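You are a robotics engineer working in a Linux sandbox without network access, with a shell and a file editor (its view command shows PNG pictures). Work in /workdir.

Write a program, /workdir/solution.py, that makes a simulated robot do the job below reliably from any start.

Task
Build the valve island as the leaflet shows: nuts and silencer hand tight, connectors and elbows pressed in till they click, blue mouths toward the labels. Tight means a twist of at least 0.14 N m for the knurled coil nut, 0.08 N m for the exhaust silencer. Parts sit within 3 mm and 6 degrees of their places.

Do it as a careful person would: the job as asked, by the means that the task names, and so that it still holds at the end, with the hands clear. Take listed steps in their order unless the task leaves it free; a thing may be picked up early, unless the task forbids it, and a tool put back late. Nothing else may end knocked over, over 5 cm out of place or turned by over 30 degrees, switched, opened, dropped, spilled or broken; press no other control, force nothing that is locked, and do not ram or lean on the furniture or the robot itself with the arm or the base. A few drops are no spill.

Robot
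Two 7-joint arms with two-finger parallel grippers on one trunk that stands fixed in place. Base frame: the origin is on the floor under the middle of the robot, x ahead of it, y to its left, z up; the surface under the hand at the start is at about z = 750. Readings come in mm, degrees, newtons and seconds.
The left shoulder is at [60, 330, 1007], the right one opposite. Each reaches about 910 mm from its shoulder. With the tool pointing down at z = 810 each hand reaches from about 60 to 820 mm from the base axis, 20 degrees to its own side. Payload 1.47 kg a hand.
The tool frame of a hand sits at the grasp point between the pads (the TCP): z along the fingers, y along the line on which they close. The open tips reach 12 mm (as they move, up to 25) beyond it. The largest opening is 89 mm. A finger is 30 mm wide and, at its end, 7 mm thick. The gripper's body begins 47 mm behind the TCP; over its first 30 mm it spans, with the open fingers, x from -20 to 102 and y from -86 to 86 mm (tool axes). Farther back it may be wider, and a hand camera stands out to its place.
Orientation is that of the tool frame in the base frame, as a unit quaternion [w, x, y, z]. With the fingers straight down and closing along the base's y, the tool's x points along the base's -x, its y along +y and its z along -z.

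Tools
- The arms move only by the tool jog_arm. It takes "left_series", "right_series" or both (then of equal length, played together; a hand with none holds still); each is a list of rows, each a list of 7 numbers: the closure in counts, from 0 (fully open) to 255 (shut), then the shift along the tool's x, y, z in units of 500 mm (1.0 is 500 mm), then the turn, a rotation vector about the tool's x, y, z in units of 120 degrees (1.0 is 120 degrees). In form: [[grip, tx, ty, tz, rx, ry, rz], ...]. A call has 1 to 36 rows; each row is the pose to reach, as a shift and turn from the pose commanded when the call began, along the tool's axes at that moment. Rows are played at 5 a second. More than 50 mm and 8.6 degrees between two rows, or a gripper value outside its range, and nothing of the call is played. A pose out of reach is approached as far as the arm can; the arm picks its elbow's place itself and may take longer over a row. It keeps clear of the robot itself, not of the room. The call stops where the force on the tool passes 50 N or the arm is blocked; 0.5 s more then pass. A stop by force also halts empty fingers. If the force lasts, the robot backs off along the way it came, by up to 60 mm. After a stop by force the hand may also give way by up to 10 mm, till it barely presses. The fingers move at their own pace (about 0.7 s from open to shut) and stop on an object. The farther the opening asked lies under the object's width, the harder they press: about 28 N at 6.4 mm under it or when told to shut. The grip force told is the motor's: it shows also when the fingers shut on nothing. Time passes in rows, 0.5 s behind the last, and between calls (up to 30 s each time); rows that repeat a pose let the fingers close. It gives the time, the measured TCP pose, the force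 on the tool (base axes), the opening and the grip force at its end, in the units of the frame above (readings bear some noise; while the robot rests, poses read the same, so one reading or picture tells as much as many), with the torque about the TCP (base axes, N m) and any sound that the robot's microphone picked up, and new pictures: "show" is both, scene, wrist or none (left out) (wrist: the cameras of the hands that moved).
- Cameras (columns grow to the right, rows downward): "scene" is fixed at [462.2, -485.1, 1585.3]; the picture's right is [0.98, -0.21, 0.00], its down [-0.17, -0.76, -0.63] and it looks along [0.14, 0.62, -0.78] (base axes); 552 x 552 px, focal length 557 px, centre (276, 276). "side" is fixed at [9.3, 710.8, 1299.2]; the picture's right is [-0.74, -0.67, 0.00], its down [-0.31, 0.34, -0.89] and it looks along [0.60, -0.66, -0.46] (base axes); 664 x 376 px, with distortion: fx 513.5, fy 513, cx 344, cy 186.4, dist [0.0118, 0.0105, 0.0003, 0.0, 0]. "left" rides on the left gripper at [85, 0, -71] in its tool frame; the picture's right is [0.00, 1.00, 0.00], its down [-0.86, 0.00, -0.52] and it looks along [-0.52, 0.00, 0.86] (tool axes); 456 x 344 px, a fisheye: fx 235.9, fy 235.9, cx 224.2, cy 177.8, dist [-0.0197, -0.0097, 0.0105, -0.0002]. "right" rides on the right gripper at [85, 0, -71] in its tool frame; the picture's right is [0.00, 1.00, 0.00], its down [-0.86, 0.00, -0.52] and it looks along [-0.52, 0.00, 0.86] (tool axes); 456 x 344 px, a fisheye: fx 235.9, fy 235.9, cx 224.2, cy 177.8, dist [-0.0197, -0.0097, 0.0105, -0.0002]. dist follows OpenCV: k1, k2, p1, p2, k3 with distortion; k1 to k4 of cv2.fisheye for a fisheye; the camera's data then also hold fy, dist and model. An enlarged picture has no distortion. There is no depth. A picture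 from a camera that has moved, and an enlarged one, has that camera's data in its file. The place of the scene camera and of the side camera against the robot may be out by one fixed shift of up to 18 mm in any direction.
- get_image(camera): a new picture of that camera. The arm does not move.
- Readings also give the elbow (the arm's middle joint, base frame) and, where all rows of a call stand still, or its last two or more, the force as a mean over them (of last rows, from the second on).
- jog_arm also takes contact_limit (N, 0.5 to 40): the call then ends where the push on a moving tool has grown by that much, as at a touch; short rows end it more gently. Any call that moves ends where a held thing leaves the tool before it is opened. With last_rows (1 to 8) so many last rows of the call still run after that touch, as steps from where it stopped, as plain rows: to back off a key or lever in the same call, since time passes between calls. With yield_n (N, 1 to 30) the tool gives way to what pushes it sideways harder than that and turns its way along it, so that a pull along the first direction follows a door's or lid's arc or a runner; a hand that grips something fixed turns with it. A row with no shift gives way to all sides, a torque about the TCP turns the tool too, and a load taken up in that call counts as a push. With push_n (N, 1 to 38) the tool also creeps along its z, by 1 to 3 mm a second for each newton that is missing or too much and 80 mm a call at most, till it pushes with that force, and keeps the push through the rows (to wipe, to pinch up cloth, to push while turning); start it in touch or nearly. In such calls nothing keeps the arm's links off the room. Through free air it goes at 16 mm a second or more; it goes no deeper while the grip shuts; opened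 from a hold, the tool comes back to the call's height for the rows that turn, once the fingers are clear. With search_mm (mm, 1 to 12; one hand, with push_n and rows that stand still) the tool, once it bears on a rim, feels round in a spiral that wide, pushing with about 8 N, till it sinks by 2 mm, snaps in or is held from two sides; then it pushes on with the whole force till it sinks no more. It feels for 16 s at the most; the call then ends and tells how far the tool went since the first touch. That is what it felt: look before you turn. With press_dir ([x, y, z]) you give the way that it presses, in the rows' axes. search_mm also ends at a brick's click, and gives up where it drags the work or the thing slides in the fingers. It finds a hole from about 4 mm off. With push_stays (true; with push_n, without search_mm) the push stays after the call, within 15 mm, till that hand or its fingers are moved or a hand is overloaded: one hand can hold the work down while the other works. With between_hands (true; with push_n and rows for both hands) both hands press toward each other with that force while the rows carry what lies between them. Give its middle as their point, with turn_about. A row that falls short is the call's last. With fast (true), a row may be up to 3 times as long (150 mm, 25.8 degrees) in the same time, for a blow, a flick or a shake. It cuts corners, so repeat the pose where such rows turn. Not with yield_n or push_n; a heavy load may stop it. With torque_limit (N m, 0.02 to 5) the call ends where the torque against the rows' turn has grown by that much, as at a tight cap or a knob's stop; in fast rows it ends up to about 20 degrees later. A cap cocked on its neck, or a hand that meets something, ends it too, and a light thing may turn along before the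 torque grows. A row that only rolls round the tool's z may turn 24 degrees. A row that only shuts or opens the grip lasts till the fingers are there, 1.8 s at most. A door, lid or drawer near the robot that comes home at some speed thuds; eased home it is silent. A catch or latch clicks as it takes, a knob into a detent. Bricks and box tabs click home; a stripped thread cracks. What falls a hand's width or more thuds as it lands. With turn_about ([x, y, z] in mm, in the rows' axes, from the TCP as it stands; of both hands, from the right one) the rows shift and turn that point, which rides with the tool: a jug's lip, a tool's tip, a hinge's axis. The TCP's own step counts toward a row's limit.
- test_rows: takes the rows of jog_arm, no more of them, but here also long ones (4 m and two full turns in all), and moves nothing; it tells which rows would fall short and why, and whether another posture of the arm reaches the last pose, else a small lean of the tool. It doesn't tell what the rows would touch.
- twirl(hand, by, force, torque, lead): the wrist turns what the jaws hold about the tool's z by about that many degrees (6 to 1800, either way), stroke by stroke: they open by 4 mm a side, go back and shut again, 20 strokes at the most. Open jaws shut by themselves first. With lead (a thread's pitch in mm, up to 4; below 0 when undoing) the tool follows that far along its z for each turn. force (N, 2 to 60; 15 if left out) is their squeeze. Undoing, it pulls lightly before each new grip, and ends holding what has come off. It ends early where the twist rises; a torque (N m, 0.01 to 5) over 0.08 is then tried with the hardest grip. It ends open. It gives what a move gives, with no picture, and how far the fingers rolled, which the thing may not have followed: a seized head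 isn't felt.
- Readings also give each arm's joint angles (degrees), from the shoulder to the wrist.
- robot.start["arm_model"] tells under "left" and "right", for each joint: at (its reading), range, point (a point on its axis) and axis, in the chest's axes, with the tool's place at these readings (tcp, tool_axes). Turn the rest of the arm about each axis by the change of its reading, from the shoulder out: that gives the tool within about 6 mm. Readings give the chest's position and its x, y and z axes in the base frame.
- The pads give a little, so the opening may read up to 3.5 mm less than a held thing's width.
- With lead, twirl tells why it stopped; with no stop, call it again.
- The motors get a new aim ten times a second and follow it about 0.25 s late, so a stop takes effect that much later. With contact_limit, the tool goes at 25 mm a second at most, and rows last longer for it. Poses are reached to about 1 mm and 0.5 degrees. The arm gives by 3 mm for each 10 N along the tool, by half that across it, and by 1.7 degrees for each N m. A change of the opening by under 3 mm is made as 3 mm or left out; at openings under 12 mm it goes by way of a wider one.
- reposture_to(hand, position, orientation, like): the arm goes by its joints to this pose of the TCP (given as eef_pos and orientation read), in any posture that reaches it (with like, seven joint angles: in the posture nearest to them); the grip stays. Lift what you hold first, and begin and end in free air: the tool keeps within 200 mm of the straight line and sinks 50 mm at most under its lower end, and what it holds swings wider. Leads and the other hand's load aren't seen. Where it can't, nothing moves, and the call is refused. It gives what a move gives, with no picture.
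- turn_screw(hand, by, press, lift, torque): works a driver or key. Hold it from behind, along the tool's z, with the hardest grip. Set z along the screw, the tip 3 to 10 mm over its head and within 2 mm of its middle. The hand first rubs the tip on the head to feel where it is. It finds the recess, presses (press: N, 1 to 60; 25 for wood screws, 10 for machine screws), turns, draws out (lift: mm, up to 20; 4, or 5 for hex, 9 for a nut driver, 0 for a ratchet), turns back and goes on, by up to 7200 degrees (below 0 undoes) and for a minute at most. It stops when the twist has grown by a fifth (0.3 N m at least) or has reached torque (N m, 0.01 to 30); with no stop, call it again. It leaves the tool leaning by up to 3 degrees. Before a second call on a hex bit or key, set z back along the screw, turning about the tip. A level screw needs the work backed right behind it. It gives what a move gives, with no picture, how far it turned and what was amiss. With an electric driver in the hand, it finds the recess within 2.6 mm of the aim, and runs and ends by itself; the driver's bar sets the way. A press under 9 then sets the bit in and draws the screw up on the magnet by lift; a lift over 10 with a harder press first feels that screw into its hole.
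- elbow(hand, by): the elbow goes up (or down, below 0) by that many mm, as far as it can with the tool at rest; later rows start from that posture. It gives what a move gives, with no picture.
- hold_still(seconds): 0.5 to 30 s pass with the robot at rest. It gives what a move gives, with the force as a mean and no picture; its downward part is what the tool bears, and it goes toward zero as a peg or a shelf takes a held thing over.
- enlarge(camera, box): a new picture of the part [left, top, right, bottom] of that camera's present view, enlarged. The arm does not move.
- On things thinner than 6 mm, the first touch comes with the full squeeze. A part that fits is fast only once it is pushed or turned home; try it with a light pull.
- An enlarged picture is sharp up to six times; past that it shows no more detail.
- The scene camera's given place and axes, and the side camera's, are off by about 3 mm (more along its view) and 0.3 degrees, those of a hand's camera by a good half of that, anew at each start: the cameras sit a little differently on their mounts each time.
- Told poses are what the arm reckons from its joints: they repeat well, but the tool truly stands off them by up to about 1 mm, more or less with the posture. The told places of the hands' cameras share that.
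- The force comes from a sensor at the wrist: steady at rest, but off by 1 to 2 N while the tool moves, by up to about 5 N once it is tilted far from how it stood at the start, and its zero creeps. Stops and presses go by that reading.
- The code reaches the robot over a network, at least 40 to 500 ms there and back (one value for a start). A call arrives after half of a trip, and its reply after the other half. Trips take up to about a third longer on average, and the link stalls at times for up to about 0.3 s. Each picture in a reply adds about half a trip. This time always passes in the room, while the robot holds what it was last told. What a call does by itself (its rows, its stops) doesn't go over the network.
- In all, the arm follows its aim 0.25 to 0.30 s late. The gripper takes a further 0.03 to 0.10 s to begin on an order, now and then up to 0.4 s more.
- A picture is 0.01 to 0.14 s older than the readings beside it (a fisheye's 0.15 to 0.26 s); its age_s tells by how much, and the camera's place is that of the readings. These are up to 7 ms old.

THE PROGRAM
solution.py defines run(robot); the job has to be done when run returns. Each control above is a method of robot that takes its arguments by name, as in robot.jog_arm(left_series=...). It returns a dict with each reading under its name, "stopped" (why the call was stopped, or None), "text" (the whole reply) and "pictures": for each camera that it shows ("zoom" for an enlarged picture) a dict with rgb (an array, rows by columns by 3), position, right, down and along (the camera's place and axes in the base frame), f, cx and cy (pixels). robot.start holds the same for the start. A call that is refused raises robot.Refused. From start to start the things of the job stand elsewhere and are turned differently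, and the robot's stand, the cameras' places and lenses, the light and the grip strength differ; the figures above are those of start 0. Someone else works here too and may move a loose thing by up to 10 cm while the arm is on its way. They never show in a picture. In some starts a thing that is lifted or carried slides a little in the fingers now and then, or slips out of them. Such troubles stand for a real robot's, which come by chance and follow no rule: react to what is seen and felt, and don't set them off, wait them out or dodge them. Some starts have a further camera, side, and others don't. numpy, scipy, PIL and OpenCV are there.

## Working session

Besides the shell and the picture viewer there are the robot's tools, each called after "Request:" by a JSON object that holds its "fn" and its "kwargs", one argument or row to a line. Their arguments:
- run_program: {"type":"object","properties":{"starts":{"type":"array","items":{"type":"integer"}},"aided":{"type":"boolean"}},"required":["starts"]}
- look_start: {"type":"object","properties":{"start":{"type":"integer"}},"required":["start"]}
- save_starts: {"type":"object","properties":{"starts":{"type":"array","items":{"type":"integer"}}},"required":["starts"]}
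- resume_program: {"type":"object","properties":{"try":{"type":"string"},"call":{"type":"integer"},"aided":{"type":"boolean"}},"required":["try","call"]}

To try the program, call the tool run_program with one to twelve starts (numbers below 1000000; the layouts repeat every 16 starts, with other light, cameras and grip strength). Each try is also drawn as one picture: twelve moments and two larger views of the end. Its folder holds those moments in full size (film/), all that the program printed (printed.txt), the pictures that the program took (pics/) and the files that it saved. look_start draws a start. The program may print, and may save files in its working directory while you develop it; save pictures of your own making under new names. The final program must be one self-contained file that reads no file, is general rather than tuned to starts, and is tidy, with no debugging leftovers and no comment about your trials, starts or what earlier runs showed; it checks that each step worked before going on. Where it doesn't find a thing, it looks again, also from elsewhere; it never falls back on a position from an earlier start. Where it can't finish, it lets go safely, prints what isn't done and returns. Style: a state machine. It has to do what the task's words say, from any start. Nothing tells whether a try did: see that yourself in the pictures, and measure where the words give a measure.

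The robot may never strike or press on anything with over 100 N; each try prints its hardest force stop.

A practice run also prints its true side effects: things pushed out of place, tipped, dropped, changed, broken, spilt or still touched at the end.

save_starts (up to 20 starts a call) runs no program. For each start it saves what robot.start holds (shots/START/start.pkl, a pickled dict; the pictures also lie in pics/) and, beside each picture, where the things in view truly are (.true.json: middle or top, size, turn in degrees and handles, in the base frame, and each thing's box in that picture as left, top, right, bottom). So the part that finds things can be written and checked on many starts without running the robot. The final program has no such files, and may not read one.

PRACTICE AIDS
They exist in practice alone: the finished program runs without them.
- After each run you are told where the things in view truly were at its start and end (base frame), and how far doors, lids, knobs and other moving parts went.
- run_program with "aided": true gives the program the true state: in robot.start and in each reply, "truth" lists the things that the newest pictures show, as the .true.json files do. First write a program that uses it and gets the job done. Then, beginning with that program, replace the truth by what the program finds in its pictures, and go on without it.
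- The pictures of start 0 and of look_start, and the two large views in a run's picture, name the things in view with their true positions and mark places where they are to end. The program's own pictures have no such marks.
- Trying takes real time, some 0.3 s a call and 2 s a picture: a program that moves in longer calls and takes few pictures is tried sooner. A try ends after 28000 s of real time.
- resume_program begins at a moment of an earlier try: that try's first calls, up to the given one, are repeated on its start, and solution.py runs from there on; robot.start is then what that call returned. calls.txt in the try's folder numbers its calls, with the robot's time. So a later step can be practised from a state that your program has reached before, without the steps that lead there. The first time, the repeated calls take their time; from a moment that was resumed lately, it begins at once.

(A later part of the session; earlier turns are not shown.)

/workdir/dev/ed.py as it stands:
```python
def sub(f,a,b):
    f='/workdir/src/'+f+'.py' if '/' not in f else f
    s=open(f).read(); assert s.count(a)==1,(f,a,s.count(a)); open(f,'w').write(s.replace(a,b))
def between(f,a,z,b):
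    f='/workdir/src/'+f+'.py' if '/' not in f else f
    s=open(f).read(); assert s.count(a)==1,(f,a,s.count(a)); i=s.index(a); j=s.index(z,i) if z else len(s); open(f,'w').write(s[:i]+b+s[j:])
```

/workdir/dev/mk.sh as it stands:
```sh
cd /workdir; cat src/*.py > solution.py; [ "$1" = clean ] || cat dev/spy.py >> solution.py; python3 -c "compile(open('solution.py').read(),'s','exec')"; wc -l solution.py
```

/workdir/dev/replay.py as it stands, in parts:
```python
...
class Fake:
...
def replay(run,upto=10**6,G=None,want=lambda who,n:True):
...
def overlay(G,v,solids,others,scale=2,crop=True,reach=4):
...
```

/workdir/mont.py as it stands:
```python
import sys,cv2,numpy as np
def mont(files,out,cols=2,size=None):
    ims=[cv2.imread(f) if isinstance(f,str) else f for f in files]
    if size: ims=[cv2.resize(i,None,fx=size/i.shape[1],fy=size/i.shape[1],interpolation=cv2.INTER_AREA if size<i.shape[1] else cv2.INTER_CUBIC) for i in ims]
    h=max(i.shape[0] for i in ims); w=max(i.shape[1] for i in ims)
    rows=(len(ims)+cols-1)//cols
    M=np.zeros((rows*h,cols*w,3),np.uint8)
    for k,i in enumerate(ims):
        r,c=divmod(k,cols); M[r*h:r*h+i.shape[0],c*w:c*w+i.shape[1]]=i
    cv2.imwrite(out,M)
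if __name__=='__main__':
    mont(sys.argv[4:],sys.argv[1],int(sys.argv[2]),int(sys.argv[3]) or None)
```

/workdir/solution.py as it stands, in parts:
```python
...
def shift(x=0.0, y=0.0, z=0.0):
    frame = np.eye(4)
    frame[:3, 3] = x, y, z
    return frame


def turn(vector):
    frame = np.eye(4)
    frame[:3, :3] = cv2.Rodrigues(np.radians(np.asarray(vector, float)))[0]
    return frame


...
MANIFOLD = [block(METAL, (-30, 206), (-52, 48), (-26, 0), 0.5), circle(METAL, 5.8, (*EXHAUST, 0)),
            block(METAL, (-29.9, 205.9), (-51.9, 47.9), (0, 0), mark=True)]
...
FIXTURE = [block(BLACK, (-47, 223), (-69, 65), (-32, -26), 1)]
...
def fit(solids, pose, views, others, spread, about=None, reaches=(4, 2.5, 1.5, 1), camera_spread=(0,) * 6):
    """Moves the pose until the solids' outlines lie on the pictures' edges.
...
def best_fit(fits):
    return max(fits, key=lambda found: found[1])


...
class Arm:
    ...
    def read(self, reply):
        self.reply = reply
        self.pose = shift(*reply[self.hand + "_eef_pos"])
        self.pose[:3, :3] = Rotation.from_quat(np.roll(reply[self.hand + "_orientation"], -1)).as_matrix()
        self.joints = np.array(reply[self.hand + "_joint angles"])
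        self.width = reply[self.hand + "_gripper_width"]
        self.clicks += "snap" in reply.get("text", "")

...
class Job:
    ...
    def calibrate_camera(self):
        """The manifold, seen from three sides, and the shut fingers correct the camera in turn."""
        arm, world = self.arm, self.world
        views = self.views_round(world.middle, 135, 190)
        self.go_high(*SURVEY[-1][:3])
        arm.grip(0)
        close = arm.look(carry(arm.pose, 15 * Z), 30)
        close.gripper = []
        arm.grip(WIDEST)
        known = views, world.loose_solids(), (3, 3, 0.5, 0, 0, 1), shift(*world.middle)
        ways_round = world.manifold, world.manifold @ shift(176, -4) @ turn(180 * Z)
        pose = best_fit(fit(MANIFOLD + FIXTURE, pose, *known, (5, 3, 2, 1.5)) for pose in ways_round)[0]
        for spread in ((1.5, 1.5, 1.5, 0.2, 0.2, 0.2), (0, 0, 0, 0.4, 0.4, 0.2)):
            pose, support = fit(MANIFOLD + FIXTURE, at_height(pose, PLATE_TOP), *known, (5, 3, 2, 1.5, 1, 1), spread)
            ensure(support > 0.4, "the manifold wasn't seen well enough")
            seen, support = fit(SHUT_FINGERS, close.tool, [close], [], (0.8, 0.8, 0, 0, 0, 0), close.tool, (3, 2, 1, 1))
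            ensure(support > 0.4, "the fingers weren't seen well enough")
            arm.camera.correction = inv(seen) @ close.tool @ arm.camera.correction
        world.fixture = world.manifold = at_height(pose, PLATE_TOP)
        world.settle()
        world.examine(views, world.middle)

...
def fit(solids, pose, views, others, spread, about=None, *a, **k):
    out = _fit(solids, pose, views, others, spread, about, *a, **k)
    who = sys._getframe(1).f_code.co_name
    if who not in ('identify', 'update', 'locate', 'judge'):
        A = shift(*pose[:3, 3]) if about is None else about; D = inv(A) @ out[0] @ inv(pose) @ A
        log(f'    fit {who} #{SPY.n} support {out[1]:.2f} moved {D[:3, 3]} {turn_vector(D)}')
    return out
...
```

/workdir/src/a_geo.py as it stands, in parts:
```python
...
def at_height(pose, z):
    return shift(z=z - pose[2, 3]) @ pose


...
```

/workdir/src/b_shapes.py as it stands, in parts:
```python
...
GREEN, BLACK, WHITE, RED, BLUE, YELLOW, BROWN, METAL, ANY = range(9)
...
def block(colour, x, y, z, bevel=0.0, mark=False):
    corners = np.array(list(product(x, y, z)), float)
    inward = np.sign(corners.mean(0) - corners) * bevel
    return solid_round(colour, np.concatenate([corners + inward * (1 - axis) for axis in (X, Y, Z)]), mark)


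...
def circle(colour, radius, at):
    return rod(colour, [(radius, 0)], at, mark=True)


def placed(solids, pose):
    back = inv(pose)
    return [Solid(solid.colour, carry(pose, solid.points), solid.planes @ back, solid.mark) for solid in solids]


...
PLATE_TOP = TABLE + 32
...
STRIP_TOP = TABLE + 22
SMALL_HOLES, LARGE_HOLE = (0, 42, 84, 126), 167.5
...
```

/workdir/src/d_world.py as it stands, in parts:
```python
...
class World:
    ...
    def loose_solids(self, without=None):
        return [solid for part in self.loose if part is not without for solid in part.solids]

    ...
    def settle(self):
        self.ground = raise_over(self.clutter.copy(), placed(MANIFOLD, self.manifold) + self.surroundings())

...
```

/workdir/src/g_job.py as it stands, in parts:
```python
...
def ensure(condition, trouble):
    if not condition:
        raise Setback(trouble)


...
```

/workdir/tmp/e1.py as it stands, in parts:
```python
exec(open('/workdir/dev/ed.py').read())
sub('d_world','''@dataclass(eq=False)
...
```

```bash
cd /workdir && cat > tmp/e2.py <<'EOF'
exec(open('/workdir/dev/ed.py').read())
sub('g_job','''        ways_round = world.manifold, world.manifold @ shift(176, -4) @ turn(180 * Z)
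        pose = best_fit(fit(MANIFOLD + FIXTURE, pose, *known, (5, 3, 2, 1.5)) for pose in ways_round)[0]
        for spread in ((1.5, 1.5, 1.5, 0.2, 0.2, 0.2), (0, 0, 0, 0.4, 0.4, 0.2)):
''','''        pose = world.manifold
        for spread in ((1.5, 1.5, 1.5, 0.2, 0.2, 0.2), (0, 0, 0, 0.4, 0.4, 0.2)):
            ways_round = pose, pose @ shift(176, -4) @ turn(180 * Z)
            pose = best_fit(fit(MANIFOLD + FIXTURE, way, *known, (5, 3, 2, 1.5)) for way in ways_round)[0]
''')
EOF
python3 tmp/e2.py; sh dev/mk.sh; cat tmp/t17.py; cat > tmp/t30.py <<'EOF'
import sys,os
exec(open('/workdir/dev/replay.py').read())
cv2.setNumThreads(1)
for run in sys.argv[2:]:
    d=glob.glob(f'/workdir/runs/{run}*')[0]; w=f'/workdir/tmp/rp_{run}'; os.makedirs(w,exist_ok=True); os.chdir(w)
    G={}; exec(compile(open('/workdir/solution.py').read(),'solution.py','exec'),G)
    try: G['run'](Fake(d,int(sys.argv[1])))
    except Done: pass
    G['LOG'].close()
    print(run,' '.join(l.split('support ')[1][:4] for l in open('log.txt') if l.startswith('    fit')), [l[:60] for l in open('log.txt') if l.startswith(('grasp','LOGGER','Trace'))])
EOF
(python3 tmp/t30.py 78 040_start142 040_start129 039_start116 039_start121 > tmp/o1.txt 2>&1 &  python3 tmp/t30.py 78 040_start131 040_start143 039_start124 039_start126 > tmp/o2.txt 2>&1; wait); cat tmp/o1.txt tmp/o2.txt
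```

```text
1966 solution.py
"""replays a 037 run with the present program; the strip's single view is repeated"""
import sys,os,glob,re,time
sys.path.insert(0,'/workdir/dev'); sys.path.insert(0,'/workdir')
from replay import *
cv2.setNumThreads(1)
d=glob.glob('/workdir/runs/'+sys.argv[1]+'*')[0]; os.makedirs('/workdir/tmp/r'+sys.argv[1],exist_ok=True); os.chdir('/workdir/tmp/r'+sys.argv[1]); G={}
exec(compile(open('/workdir/solution.py').read(),'/workdir/solution.py','exec'),G)
vr=G['Job'].views_round
def views_round(s,point,half,height):
    if height==170:
        arm=s.arm; j=arm.joints
        old=s.travel; s.travel=lambda joints: None
        while True:
            r=F.next()
            if r['pictures']: break
            arm.read(r); arm.aim=arm.pose
        s.travel=old
        v=G['View'](r['pictures']['zoom'],arm.pose,arm.width,arm.camera)
        return [v,v,v]
    return vr(s,point,half,height)
G['Job'].views_round=views_round
F=Fake(d,int(sys.argv[2]))
try: G['run'](F)
except Done: pass
040_start142 0.54 0.70 0.88 0.94 0.88 0.70 0.88 0.94 0.36 0.32 0.88 0.92 0.88 0.70 0.88 0.92 0.88 0.96 ['grasp t156 cpu68 left coil [620.1 202.6 765. ] up[0. 0. 1.] ']
040_start129 0.51 0.42 0.87 0.92 0.64 0.50 0.87 0.92 0.53 0.44 0.87 0.93 0.78 0.63 0.87 0.92 0.90 0.97 ['grasp t117 cpu100 right coil [365.5  29.6 765. ] up[0. 0. 1.']
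039_start116 0.48 0.42 0.88 0.83 0.58 0.48 0.88 0.81 0.65 0.52 0.88 0.93 0.68 0.54 0.87 0.93 0.92 0.98 ['grasp t155 cpu140 left coil [481.  315.8 765. ] up[0. 0. 1.]']
039_start121 0.64 0.51 0.83 0.69 0.83 0.69 0.83 0.69 0.47 0.44 0.84 0.88 0.65 0.54 0.83 0.87 0.90 0.96 ['grasp t128 cpu181 left coil [684.6  68.5 765. ] up[0. 0. 1.]']
040_start131 0.70 0.53 0.88 0.89 0.87 0.69 0.88 0.89 0.55 0.47 0.88 0.92 0.53 0.46 0.88 0.94 0.80 0.83 ['grasp t124 cpu33 right coil [468.2   1.2 765. ] up[0. 0. 1.]']
040_start143 0.59 0.50 0.85 0.94 0.76 0.62 0.85 0.93 0.59 0.50 0.85 0.91 0.55 0.48 0.84 0.92 0.91 0.95 ['grasp t138 cpu66 left coil [654.3  38.4 765. ] up[0. 0. 1.] ']
039_start124 0.77 0.65 0.86 0.94 0.80 0.66 0.86 0.94 0.66 0.57 0.84 0.95 0.66 0.56 0.84 0.94 0.91 0.94 ['grasp t147 cpu105 left coil [420. 126. 765.] up[0. 0. 1.] ->']
039_start126 0.56 0.67 0.87 0.94 0.63 0.50 0.87 0.93 0.76 0.62 0.86 0.93 0.71 0.57 0.86 0.93 0.90 0.96 []
```

```bash
cd /workdir && cat > tmp/e3.py <<'EOF'
exec(open('/workdir/dev/ed.py').read())
between('g_job','''        pose = world.manifold
        for spread in''','''            ensure(support > 0.4, "the manifold wasn't seen well enough")''','''
        def right_way_round(pose):
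            ways = pose, pose @ shift(176, -4) @ turn(180 * Z)
            return best_fit(fit(MANIFOLD + FIXTURE, way, *known, (5, 3, 2, 1.5, 1)) for way in ways)

        pose = right_way_round(world.manifold)[0]
        for spread in ((1.5, 1.5, 1.5, 0.2, 0.2, 0.2), (0, 0, 0, 0.4, 0.4, 0.2)):
            pose = fit(MANIFOLD + FIXTURE, at_height(pose, PLATE_TOP), *known, (5, 3, 2, 1.5, 1, 1), spread)[0]
            pose, support = right_way_round(pose)
''')
EOF
cat dev/ed.py; python3 tmp/e3.py; sed -n '/def calibrate_camera/,/def search/p' src/g_job.py; sh dev/mk.sh; (python3 tmp/t30.py 78 040_start142 039_start116  > tmp/o1.txt 2>&1 &  python3 tmp/t30.py 78 040_start131 039_start126 > tmp/o2.txt 2>&1; wait); cat tmp/o1.txt tmp/o2.txt
```

```text
def sub(f,a,b):
    f='/workdir/src/'+f+'.py' if '/' not in f else f
    s=open(f).read(); assert s.count(a)==1,(f,a,s.count(a)); open(f,'w').write(s.replace(a,b))
def between(f,a,z,b):
    f='/workdir/src/'+f+'.py' if '/' not in f else f
    s=open(f).read(); assert s.count(a)==1,(f,a,s.count(a)); i=s.index(a); j=s.index(z,i) if z else len(s); open(f,'w').write(s[:i]+b+s[j:])
    def calibrate_camera(self):
        """The manifold, seen from three sides, and the shut fingers correct the camera in turn."""
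        arm, world = self.arm, self.world
        views = self.views_round(world.middle, 135, 190)
        self.go_high(*SURVEY[-1][:3])
        arm.grip(0)
        close = arm.look(carry(arm.pose, 15 * Z), 30)
        close.gripper = []
        arm.grip(WIDEST)
        known = views, world.loose_solids(), (3, 3, 0.5, 0, 0, 1), shift(*world.middle)

        def right_way_round(pose):
            ways = pose, pose @ shift(176, -4) @ turn(180 * Z)
            return best_fit(fit(MANIFOLD + FIXTURE, way, *known, (5, 3, 2, 1.5, 1)) for way in ways)

        pose = right_way_round(world.manifold)[0]
        for spread in ((1.5, 1.5, 1.5, 0.2, 0.2, 0.2), (0, 0, 0, 0.4, 0.4, 0.2)):
            pose = fit(MANIFOLD + FIXTURE, at_height(pose, PLATE_TOP), *known, (5, 3, 2, 1.5, 1, 1), spread)[0]
            pose, support = right_way_round(pose)
            ensure(support > 0.4, "the manifold wasn't seen well enough")
            seen, support = fit(SHUT_FINGERS, close.tool, [close], [], (0.8, 0.8, 0, 0, 0, 0), close.tool, (3, 2, 1, 1))
            ensure(support > 0.4, "the fingers weren't seen well enough")
            arm.camera.correction = inv(seen) @ close.tool @ arm.camera.correction
        world.fixture = world.manifold = at_height(pose, PLATE_TOP)
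        world.settle()
        world.examine(views, world.middle)

    def search(self):
1970 solution.py
040_start142 0.52 0.68 0.88 0.88 0.70 0.94 0.88 0.88 0.70 0.94 0.36 0.32 0.88 0.88 0.70 0.92 0.88 0.88 0.70 0.92 0.89 0.96 ['grasp t156 cpu75 left coil [620.1 202.6 765. ] up[0. 0. 1.] ']
039_start116 0.48 0.41 0.88 0.88 0.70 0.83 0.88 0.88 0.70 0.81 0.65 0.52 0.88 0.88 0.70 0.93 0.87 0.87 0.70 0.93 0.92 0.98 ['grasp t155 cpu115 left coil [481.  315.8 765. ] up[0. 0. 1.]']
040_start131 0.69 0.54 0.88 0.88 0.70 0.89 0.88 0.88 0.70 0.89 0.55 0.47 0.88 0.88 0.71 0.92 0.88 0.87 0.71 0.94 0.80 0.83 ['grasp t124 cpu36 right coil [468.2   1.2 765. ] up[0. 0. 1.]']
039_start126 0.53 0.64 0.87 0.87 0.69 0.94 0.87 0.87 0.69 0.92 0.74 0.59 0.86 0.86 0.69 0.93 0.86 0.86 0.70 0.93 0.91 0.96 []
```

```bash
cd /workdir && cat > tmp/t31.py <<'EOF'
import sys,os
exec(open('/workdir/dev/replay.py').read())
cv2.setNumThreads(1)
ims=[]
for run in sys.argv[2:]:
    d=glob.glob(f'/workdir/runs/{run}*')[0]; w=f'/workdir/tmp/rp_{run}'; os.makedirs(w,exist_ok=True); os.chdir(w)
    G={}; exec(compile(open('/workdir/solution.py').read(),'solution.py','exec'),G)
    inner=G['_fit']; got=[]
    def hook(solids,pose,views,others,*a,**k):
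        out=inner(solids,pose,views,others,*a,**k)
        if solids is G['STRIP'] and len(views)==3 and sys._getframe(2).f_code.co_name!='locate':
            got.append((out,views,others))
            if len(got)==2: raise Done
        return out
    G['_fit']=hook
    try: G['run'](Fake(d,80))
    except Done: pass
    S=G['STRIP']
    for (pose,s),views,others in got:
        print(run,round(s,2),[round(inner(S[3:5],pose,vs,G['placed'](S[:2],pose)+others,(0.3,0.3,0,0,0,0),None,(1,1))[1],2) for vs in (views,views[:1],views[1:2],views[2:])])
    pose=max(got,key=lambda g:g[0][1])[0][0]
    ims+= [overlay(G,v,G['placed'](S,pose),others,1.2) for v in views]
cv2.imwrite(f'/workdir/tmp/m{sys.argv[1]}.png',np.hstack([cv2.resize(i,(500,500)) for i in ims[:3]]))
EOF
(python3 tmp/t31.py 1 040_start131 039_start116 040_start129 > tmp/o1.txt 2>&1 &  python3 tmp/t31.py 2 040_start143 039_start121 040_start142 > tmp/o2.txt 2>&1; wait); cat tmp/o1.txt tmp/o2.txt
```

```text
040_start131 0.8 [0.45, 0.46, 0.49, 0.53]
040_start131 0.83 [0.74, 0.82, 0.7, 0.91]
039_start116 0.92 [0.45, 0.44, 0.46, 0.45]
039_start116 0.98 [0.94, 0.99, 0.99, 0.99]
040_start129 0.9 [0.46, 0.44, 0.45, 0.46]
040_start129 0.97 [0.98, 0.99, 0.99, 0.99]
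040_start143 0.91 [0.42, 0.46, 0.4, 0.41]
040_start143 0.95 [0.85, 0.99, 0.95, 0.99]
039_start121 0.9 [0.39, 0.41, 0.34, 0.37]
039_start121 0.96 [0.91, 0.99, 0.99, 0.99]
040_start142 0.89 [0.38, 0.44, 0.37, 0.42]
040_start142 0.96 [0.99, 0.99, 0.99, 0.99]
```

View /workdir/tmp/m1.png

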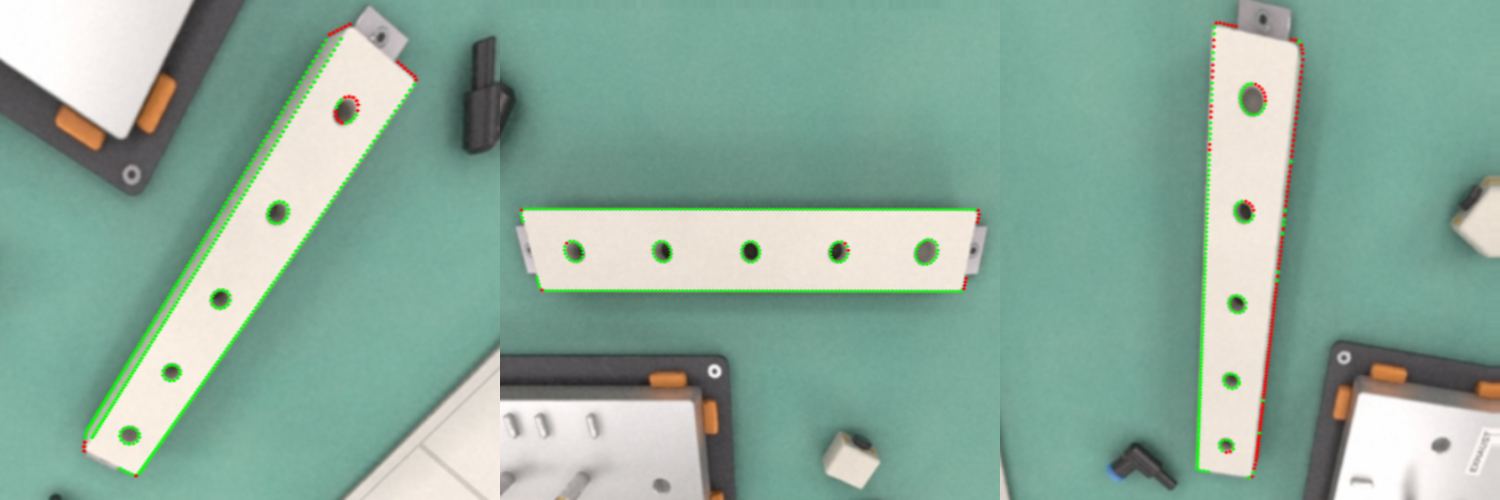

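```bash
cd /workdir && cat > tmp/e4.py <<'EOF'
exec(open('/workdir/dev/ed.py').read())
between('g_job','''        known = views, world.loose_solids(), (3, 3, 0.5, 0, 0, 2), shift(*middle), (6, 4, 2, 1.5, 1)''','''        world.strip = at_height(strip, STRIP_TOP)
        world.settle()''','''        others = world.loose_solids()
        strip = fit(STRIP, world.strip, views, others, (3, 3, 0.5, 0, 0, 2), shift(*middle), (6, 4, 2, 1.5, 1))[0]
        strip = best_fit(fit(END_HOLES, way, views, others + placed(STRIP, way), (0.3, 0.3, 0, 0, 0, 0), reaches=(1, 1))
                         for way in (strip, strip @ shift(168) @ turn(180 * Z)))[0]
''')
between('b_shapes','''STRIP = [block(WHITE''','''

def leaflet_solid''','''END_HOLES = [circle(WHITE, 4.3, (0, 0, 0)), circle(WHITE, 5.2, (LARGE_HOLE, 0, 0))]
STRIP = [block(WHITE, (-21, 189), (-17, 17), (-22, 0), 1), block(ANY, (-37, 205), (-11, 11), (-22, -17)),
         block(WHITE, (-20.8, 188.8), (-16.8, 16.8), (0, 0), mark=True), *END_HOLES,
         *(circle(WHITE, 4.3, (x, 0, 0)) for x in SMALL_HOLES[1:])]
''')
EOF
python3 tmp/e4.py;  sh dev/mk.sh; (python3 tmp/t30.py 78 040_start142 039_start116  > tmp/o1.txt 2>&1 &  python3 tmp/t30.py 78 040_start131 040_start143 > tmp/o2.txt 2>&1; wait); cat tmp/o1.txt tmp/o2.txt; grep -h '^    \[' tmp/rp_040_start1{42,31,43}/log.txt | cut -c1-60;  grep -h '^    \[' runs/040_start1{42,31,43}/log.txt | cut -c1-60
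```

```text
1973 solution.py
040_start142 0.52 0.68 0.88 0.88 0.70 0.94 0.88 0.88 0.70 0.94 0.36 0.32 0.88 0.88 0.70 0.92 0.88 0.88 0.70 0.92 0.89 0.38 0.98 ['grasp t156 cpu72 left coil [620.1 202.6 765. ] up[0. 0. 1.] ']
039_start116 0.48 0.41 0.88 0.88 0.70 0.83 0.88 0.88 0.70 0.81 0.65 0.52 0.88 0.88 0.70 0.93 0.87 0.87 0.70 0.93 0.92 0.45 0.94 ['grasp t155 cpu114 left coil [481.  315.8 765. ] up[0. 0. 1.]']
040_start131 0.69 0.54 0.88 0.88 0.70 0.89 0.88 0.88 0.70 0.89 0.55 0.47 0.88 0.88 0.71 0.92 0.88 0.87 0.71 0.94 0.80 0.45 0.74 ['grasp t124 cpu35 right coil [468.2   1.2 765. ] up[0. 0. 1.]']
040_start143 0.59 0.50 0.85 0.85 0.70 0.94 0.85 0.85 0.70 0.94 0.57 0.49 0.85 0.85 0.70 0.91 0.84 0.84 0.70 0.92 0.91 0.42 0.85 ['grasp t138 cpu73 left coil [654.3  38.4 765. ] up[0. 0. 1.] ']
    [ 506.2 -116.3  782. ] [ 628.5 -262.7  772. ] [('connect
    [512.1  62.2 782. ] [630.2 -92.1 772. ] [('connector', [
    [610.5  61.1 782. ] [ 728.3 -260.9  772. ] [('coil', [47
    [612.4  61.9 782. ] [730.2 -92.3 772. ] [('coil', [469, 
    [510.8  11.8 782. ] [ 628.3 -310.2  772. ] [('connector'
    [511.3  11.2 782. ] [ 629.3 -143.4  772. ] [('connector'
    [ 506.2 -116.3  782. ] [ 628.5 -262.7  772. ] [('connect
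    [512.1  62.2 782. ] [630.2 -92.  772. ] [('connector', [
    [610.5  61.1 782. ] [ 728.3 -260.9  772. ] [('coil', [47
    [612.4  61.9 782. ] [730.  -92.7 772. ] [('coil', [469, 
    [510.8  11.8 782. ] [ 628.3 -310.2  772. ] [('connector'
    [511.3  11.2 782. ] [ 629.4 -143.   772. ] [('connector'
```

Request:
{"fn": "run_program", "kwargs": {
  "starts": [158,145,147,159]
}}

```text
start 158: the program ran to its end; ended at 1811 s after 933 calls; force stops 0; side effects: none; picture: runs/041_start158/film.png
truly, at the start (base frame, mm): valve coil middle [621.0, 204.0, 765.0], turned 109.0 degrees; valve coil middle [512.0, 247.0, 765.0], turned 100.0 degrees; valve coil middle [730.0, -8.0, 765.0], turned 161.0 degrees; valve coil middle [478.0, 185.0, 765.0], turned 64.0 degrees; knurled coil nut middle [561.0, 326.0, 756.0], turned 39.0 degrees; knurled coil nut middle [371.0, 146.0, 756.0], turned -38.0 degrees; knurled coil nut middle [675.0, 99.0, 756.0], turned -78.0 degrees; knurled coil nut middle [637.0, 21.0, 756.0], turned 120.0 degrees; coil connector middle [670.0, -65.0, 761.0], turned 142.0 degrees; coil connector middle [541.0, -230.0, 761.0], turned -73.0 degrees; coil connector middle [673.0, -125.0, 761.0], turned 56.0 degrees; coil connector middle [400.0, -53.0, 761.0], turned 106.0 degrees; air elbow middle [724.0, -197.0, 757.0], turned 131.0 degrees; air elbow middle [455.0, -231.0, 757.0], turned -122.0 degrees; air elbow middle [368.0, 39.0, 757.0], turned -141.0 degrees; air elbow middle [585.0, -100.0, 759.0], turned 15.0 degrees
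truly, at the end (base frame, mm): valve coil middle [527.0, 62.0, 797.0], turned -90.0 degrees; valve coil middle [527.0, -28.0, 797.0], turned -90.0 degrees; valve coil middle [527.0, -72.0, 797.0], turned -90.0 degrees; valve coil middle [527.0, 17.0, 797.0], turned -90.0 degrees; knurled coil nut middle [512.0, -73.0, 818.0], turned 23.0 degrees; knurled coil nut middle [512.0, 17.0, 818.0], turned -30.0 degrees; knurled coil nut middle [512.0, -28.0, 818.0], turned -109.0 degrees; knurled coil nut middle [512.0, 62.0, 818.0], turned 151.0 degrees; coil connector middle [543.0, 18.0, 807.0], turned -90.0 degrees; coil connector middle [543.0, 62.0, 807.0], turned 90.0 degrees; coil connector middle [543.0, -72.0, 807.0], turned -90.0 degrees; coil connector middle [543.0, -28.0, 807.0], turned -90.0 degrees; air elbow middle [472.0, 17.0, 789.0], turned -90.0 degrees; air elbow middle [472.0, 62.0, 789.0], turned -90.0 degrees; air elbow middle [472.0, -28.0, 789.0], turned -90.0 degrees; air elbow middle [472.0, -73.0, 789.0], turned -90.0 degrees
The valve island is built.

start 145: the program ran to its end; ended at 1778 s after 997 calls; force stops 0; side effects: none; picture: runs/041_start145/film.png
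truly, at the start (base frame, mm): valve coil middle [365.0, 29.0, 765.0], turned -46.0 degrees; valve coil middle [565.0, 200.0, 765.0], turned 102.0 degrees; valve coil middle [453.0, 165.0, 765.0], turned -17.0 degrees; valve coil middle [629.0, 286.0, 765.0], turned 139.0 degrees; knurled coil nut middle [621.0, 144.0, 756.0], turned 4.0 degrees; knurled coil nut middle [690.0, 147.0, 756.0], turned 162.0 degrees; knurled coil nut middle [377.0, 333.0, 756.0], turned -139.0 degrees; knurled coil nut middle [373.0, 186.0, 756.0], turned 1.0 degrees; coil connector middle [308.0, -162.0, 761.0], turned 6.0 degrees; coil connector middle [544.0, -371.0, 761.0], turned -115.0 degrees; coil connector middle [436.0, -217.0, 761.0], turned 41.0 degrees; coil connector middle [290.0, -255.0, 761.0], turned -118.0 degrees; air elbow middle [659.0, -31.0, 757.0], turned 129.0 degrees; air elbow middle [702.0, -129.0, 757.0], turned 105.0 degrees; air elbow middle [621.0, 67.0, 757.0], turned 119.0 degrees; air elbow middle [369.0, -64.0, 757.0], turned -164.0 degrees
truly, at the end (base frame, mm): valve coil middle [527.0, 61.0, 797.0], turned -91.0 degrees; valve coil middle [527.0, -28.0, 797.0], turned -90.0 degrees; valve coil middle [527.0, 17.0, 797.0], turned -90.0 degrees; valve coil middle [526.0, -73.0, 797.0], turned -90.0 degrees; knurled coil nut middle [512.0, 62.0, 818.0], turned 19.0 degrees; knurled coil nut middle [512.0, -28.0, 818.0], turned 140.0 degrees; knurled coil nut middle [512.0, -73.0, 818.0], turned 138.0 degrees; knurled coil nut middle [512.0, 17.0, 818.0], turned -41.0 degrees; coil connector middle [543.0, 61.0, 807.0], turned 89.0 degrees; coil connector middle [543.0, 17.0, 807.0], turned 90.0 degrees; coil connector middle [543.0, -28.0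, 807.0], turned -90.0 degrees; coil connector middle [542.0, -73.0, 807.0], turned 90.0 degrees; air elbow middle [472.0, -73.0, 789.0], turned -90.0 degrees; air elbow middle [472.0, 17.0, 789.0], turned -90.0 degrees; air elbow middle [472.0, -28.0, 789.0], turned -90.0 degrees; air elbow middle [472.0, 62.0, 789.0], turned -90.0 degrees
carry: the arm was stopped on its way
The valve island is built.

start 147: the program ran to its end; ended at 1623 s after 947 calls; force stops 0; side effects: none; picture: runs/041_start147/film.png
truly, at the start (base frame, mm): valve coil middle [424.0, 147.0, 765.0], turned -104.0 degrees; valve coil middle [574.0, 368.0, 765.0], turned -21.0 degrees; valve coil middle [469.0, 1.0, 765.0], turned -62.0 degrees; valve coil middle [790.0, 181.0, 765.0], turned 160.0 degrees; knurled coil nut middle [571.0, 276.0, 756.0], turned -7.0 degrees; knurled coil nut middle [739.0, 195.0, 756.0], turned -98.0 degrees; knurled coil nut middle [595.0, 191.0, 756.0], turned 127.0 degrees; knurled coil nut middle [680.0, 240.0, 756.0], turned -137.0 degrees; coil connector middle [616.0, -237.0, 761.0], turned -26.0 degrees; coil connector middle [562.0, -255.0, 761.0], turned 28.0 degrees; coil connector middle [761.0, 22.0, 761.0], turned -156.0 degrees; coil connector middle [429.0, -125.0, 761.0], turned -134.0 degrees; air elbow middle [784.0, -52.0, 757.0], turned -132.0 degrees; air elbow middle [735.0, -338.0, 757.0], turned -135.0 degrees; air elbow middle [542.0, -359.0, 757.0], turned 128.0 degrees; air elbow middle [495.0, -300.0, 757.0], turned -113.0 degrees
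truly, at the end (base frame, mm): valve coil middle [627.0, 16.0, 797.0], turned -90.0 degrees; valve coil middle [627.0, -29.0, 797.0], turned -90.0 degrees; valve coil middle [627.0, 61.0, 797.0], turned -90.0 degrees; valve coil middle [627.0, -74.0, 797.0], turned -90.0 degrees; knurled coil nut middle [611.0, -74.0, 818.0], turned -59.0 degrees; knurled coil nut middle [612.0, 16.0, 818.0], turned -126.0 degrees; knurled coil nut middle [612.0, 61.0, 818.0], turned 146.0 degrees; knurled coil nut middle [611.0, -29.0, 818.0], turned -169.0 degrees; coil connector middle [643.0, 61.0, 808.0], turned 90.0 degrees; coil connector middle [643.0, -29.0, 807.0], turned -90.0 degrees; coil connector middle [643.0, -74.0, 808.0], turned -90.0 degrees; coil connector middle [643.0, 16.0, 808.0], turned 91.0 degrees; air elbow middle [572.0, -29.0, 789.0], turned -90.0 degrees; air elbow middle [572.0, -74.0, 790.0], turned -90.0 degrees; air elbow middle [572.0, 16.0, 789.0], turned -90.0 degrees; air elbow middle [572.0, 61.0, 789.0], turned -89.0 degrees
grasp: the part isn't held as it should be
The valve island is built.

start 159: the program ran to its end; ended at 1523 s after 883 calls; force stops 0; side effects: none; picture: runs/041_start159/film.png
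truly, at the start (base frame, mm): valve coil middle [559.0, 146.0, 765.0], turned 80.0 degrees; valve coil middle [347.0, 87.0, 765.0], turned 19.0 degrees; valve coil middle [654.0, 38.0, 765.0], turned 102.0 degrees; valve coil middle [559.0, 246.0, 765.0], turned 84.0 degrees; knurled coil nut middle [560.0, -280.0, 756.0], turned 137.0 degrees; knurled coil nut middle [648.0, 159.0, 756.0], turned 8.0 degrees; knurled coil nut middle [323.0, -69.0, 756.0], turned 127.0 degrees; knurled coil nut middle [481.0, 110.0, 756.0], turned -30.0 degrees; coil connector middle [293.0, -193.0, 761.0], turned 123.0 degrees; coil connector middle [391.0, -261.0, 761.0], turned 27.0 degrees; coil connector middle [535.0, -353.0, 761.0], turned -72.0 degrees; coil connector middle [447.0, -452.0, 761.0], turned -145.0 degrees; air elbow middle [481.0, -269.0, 757.0], turned -45.0 degrees; air elbow middle [573.0, 82.0, 757.0], turned 78.0 degrees; air elbow middle [639.0, -59.0, 757.0], turned 144.0 degrees; air elbow middle [705.0, -390.0, 757.0], turned -86.0 degrees
truly, at the end (base frame, mm): valve coil middle [527.0, -33.0, 797.0], turned -90.0 degrees; valve coil middle [527.0, -78.0, 797.0], turned -89.0 degrees; valve coil middle [528.0, 12.0, 797.0], turned -90.0 degrees; valve coil middle [527.0, -123.0, 797.0], turned -90.0 degrees; knurled coil nut middle [512.0, 12.0, 818.0], turned -105.0 degrees; knurled coil nut middle [512.0, -123.0, 818.0], turned 157.0 degrees; knurled coil nut middle [512.0, -78.0, 818.0], turned 81.0 degrees; knurled coil nut middle [512.0, -33.0, 818.0], turned -52.0 degrees; coil connector middle [543.0, -33.0, 807.0], turned -91.0 degrees; coil connector middle [543.0, -123.0, 807.0], turned -90.0 degrees; coil connector middle [544.0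, 11.0, 807.0], turned 89.0 degrees; coil connector middle [543.0, -78.0, 807.0], turned 91.0 degrees; air elbow middle [473.0, 12.0, 789.0], turned -90.0 degrees; air elbow middle [473.0, -33.0, 789.0], turned -90.0 degrees; air elbow middle [473.0, -78.0, 789.0], turned -90.0 degrees; air elbow middle [472.0, -123.0, 789.0], turned -90.0 degrees
The valve island is built.
```

```bash
cd /workdir && python3 dev/sum.py 041; ls runs/041_start158 runs/041_start158/film | head -40
```

```text
041_start145 ["END t1778 cpu97 calls 997 real {'reposture_to': 456, 'hold_still': 214, 'enlarge': 198, 'jog_arm': 2089, 'jog_arm+search': 106}"] The valve island is built.
    coil seat r2.5>1.0(-1.5,0.6) r-0.1 l-0.2 l0.3 | nut seat l6.7 l6.7 l6.5 l6.4 | nut table 1 | sile hole r0.4 | sile seat r3.9 | conn table 6 | conn seat r6.3 r5.9 r5.8 r5.2 | elbo hole l-0.1 r0.1 l0.2 r-0.4 r0.2 | elbo seat r15.4>1.9(-1.1,-0.) r14.5>1.3(-1.3,0.3) r1.5 r13.8>0.9(-1.1,0.4) | elbo table 3
    min support {'calibrate_came': 0.86, 'calibrate': 0.92, 'measure_hold': 0.63, 'measure_seat': 0.39, 'sits_well': 0.7, 'align': 0.95, 'review': 0.82} reach 34 grasp 34
    #682 #682 reposture_to REFUSED it found no way there; nothing moved [elbow]
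    #704 SETBACK carry the arm was stopped on its way [elbow]
    #706 search t1272 [elbow]
041_start147 ["END t1623 cpu93 calls 947 real {'reposture_to': 394, 'hold_still': 198, 'enlarge': 181, 'jog_arm': 1937, 'jog_arm+search': 163}"] The valve island is built.
    coil seat r-0.1 r-0.2 l-0.6 l-0.3 | coil table 1 | nut seat l6.3 l6.0 l6.0 l6.0 | sile hole r0.9 | sile seat r4.0 | conn table 5 | conn seat l5.7 l6.0 r5.9 r5.1 | elbo hole r-0.1 r0.9 l0.0 r0.2 | elbo seat r14.3>1.3(-0.8,0.2) r1.5 r14.1>1.3(-0.5,0.2) r14.9>6.7(-2.8,-1.3)>6.6(-3.1,-1.7) | elbo table 2
    min support {'calibrate_came': 0.87, 'calibrate': 0.91, 'measure_hold': 0.62, 'measure_seat': 0.39, 'sits_well': 0.7, 'align': 0.94, 'review': 0.84} reach 32 grasp 31
    #232 SETBACK grasp the part isn't held as it should be [nut]
    #234 search t406 [nut]
    #931 back_off t1598 [elbow]
041_start158 ["END t1810 cpu235 calls 933 real {'jog_arm': 2184, 'reposture_to': 477, 'hold_still': 199, 'enlarge': 170, 'jog_arm+search': 85}"] The valve island is built.
    coil seat l-0.2 r0.0 l-0.0 l0.2 | coil table 1 | nut seat l5.9 l6.0 l6.5 l6.0 | sile table 1 | sile hole r-0.2 | sile seat r3.3 | conn table 6 | conn seat r6.0 l5.9 l5.1 r5.5 | elbo hole r0.4 r-0.2 r0.4 r-0.2 | elbo seat r13.7>1.4(-1.,-0.8) r14.8>1.3(-0.7,-0.3) r14.2>1.2(-0.9,0.2) r14.5>1.6(-0.2,0.1) | elbo table 2
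    min support {'calibrate_came': 0.84, 'calibrate': 0.9, 'measure_hold': 0.58, 'measure_seat': 0.37, 'sits_well': 0.69, 'align': 0.88, 'review': 0.81} reach 35 grasp 32
    #760 #760 reposture_to REFUSED it found no way there; nothing moved [elbow]
041_start159 ["END t1523 cpu85 calls 883 real {'reposture_to': 359, 'hold_still': 168, 'enlarge': 150, 'jog_arm': 1935, 'jog_arm+search': 82}"] The valve island is built.
    coil seat l-0.3 r-0.4 r26.7>-0.1(-0.1,-0.3) l0.1 | nut seat r7.1 r5.5 r5.3 l6.1 | sile table 1 | sile hole r0.5 | sile seat r4.0 | conn table 5 | conn seat r5.9 r5.5 r5.7 r5.1 | elbo hole r0.5 r0.2 l0.0 r-0.5 | elbo seat r1.5 r1.6 r14.9>1.7(-0.9,-0.6) r14.3>1.7(-0.8,-0.4) | elbo table 3
    min support {'calibrate_came': 0.87, 'calibrate': 0.92, 'measure_hold': 0.6, 'measure_seat': 0.4, 'sits_well': 0.72, 'align': 0.92, 'review': 0.81} reach 31 grasp 31
runs/041_start158:
calls.txt
film
film.png
log.txt
pics
printed.txt
replies.pkl
solution.py

runs/041_start158/film:
00_0s.png
01_34s.png
02_116s.png
03_213s.png
04_299s.png
05_415s.png
06_638s.png
07_874s.png
08_1076s.png
09_1259s.png
10_1552s.png
11_1811s.png
```

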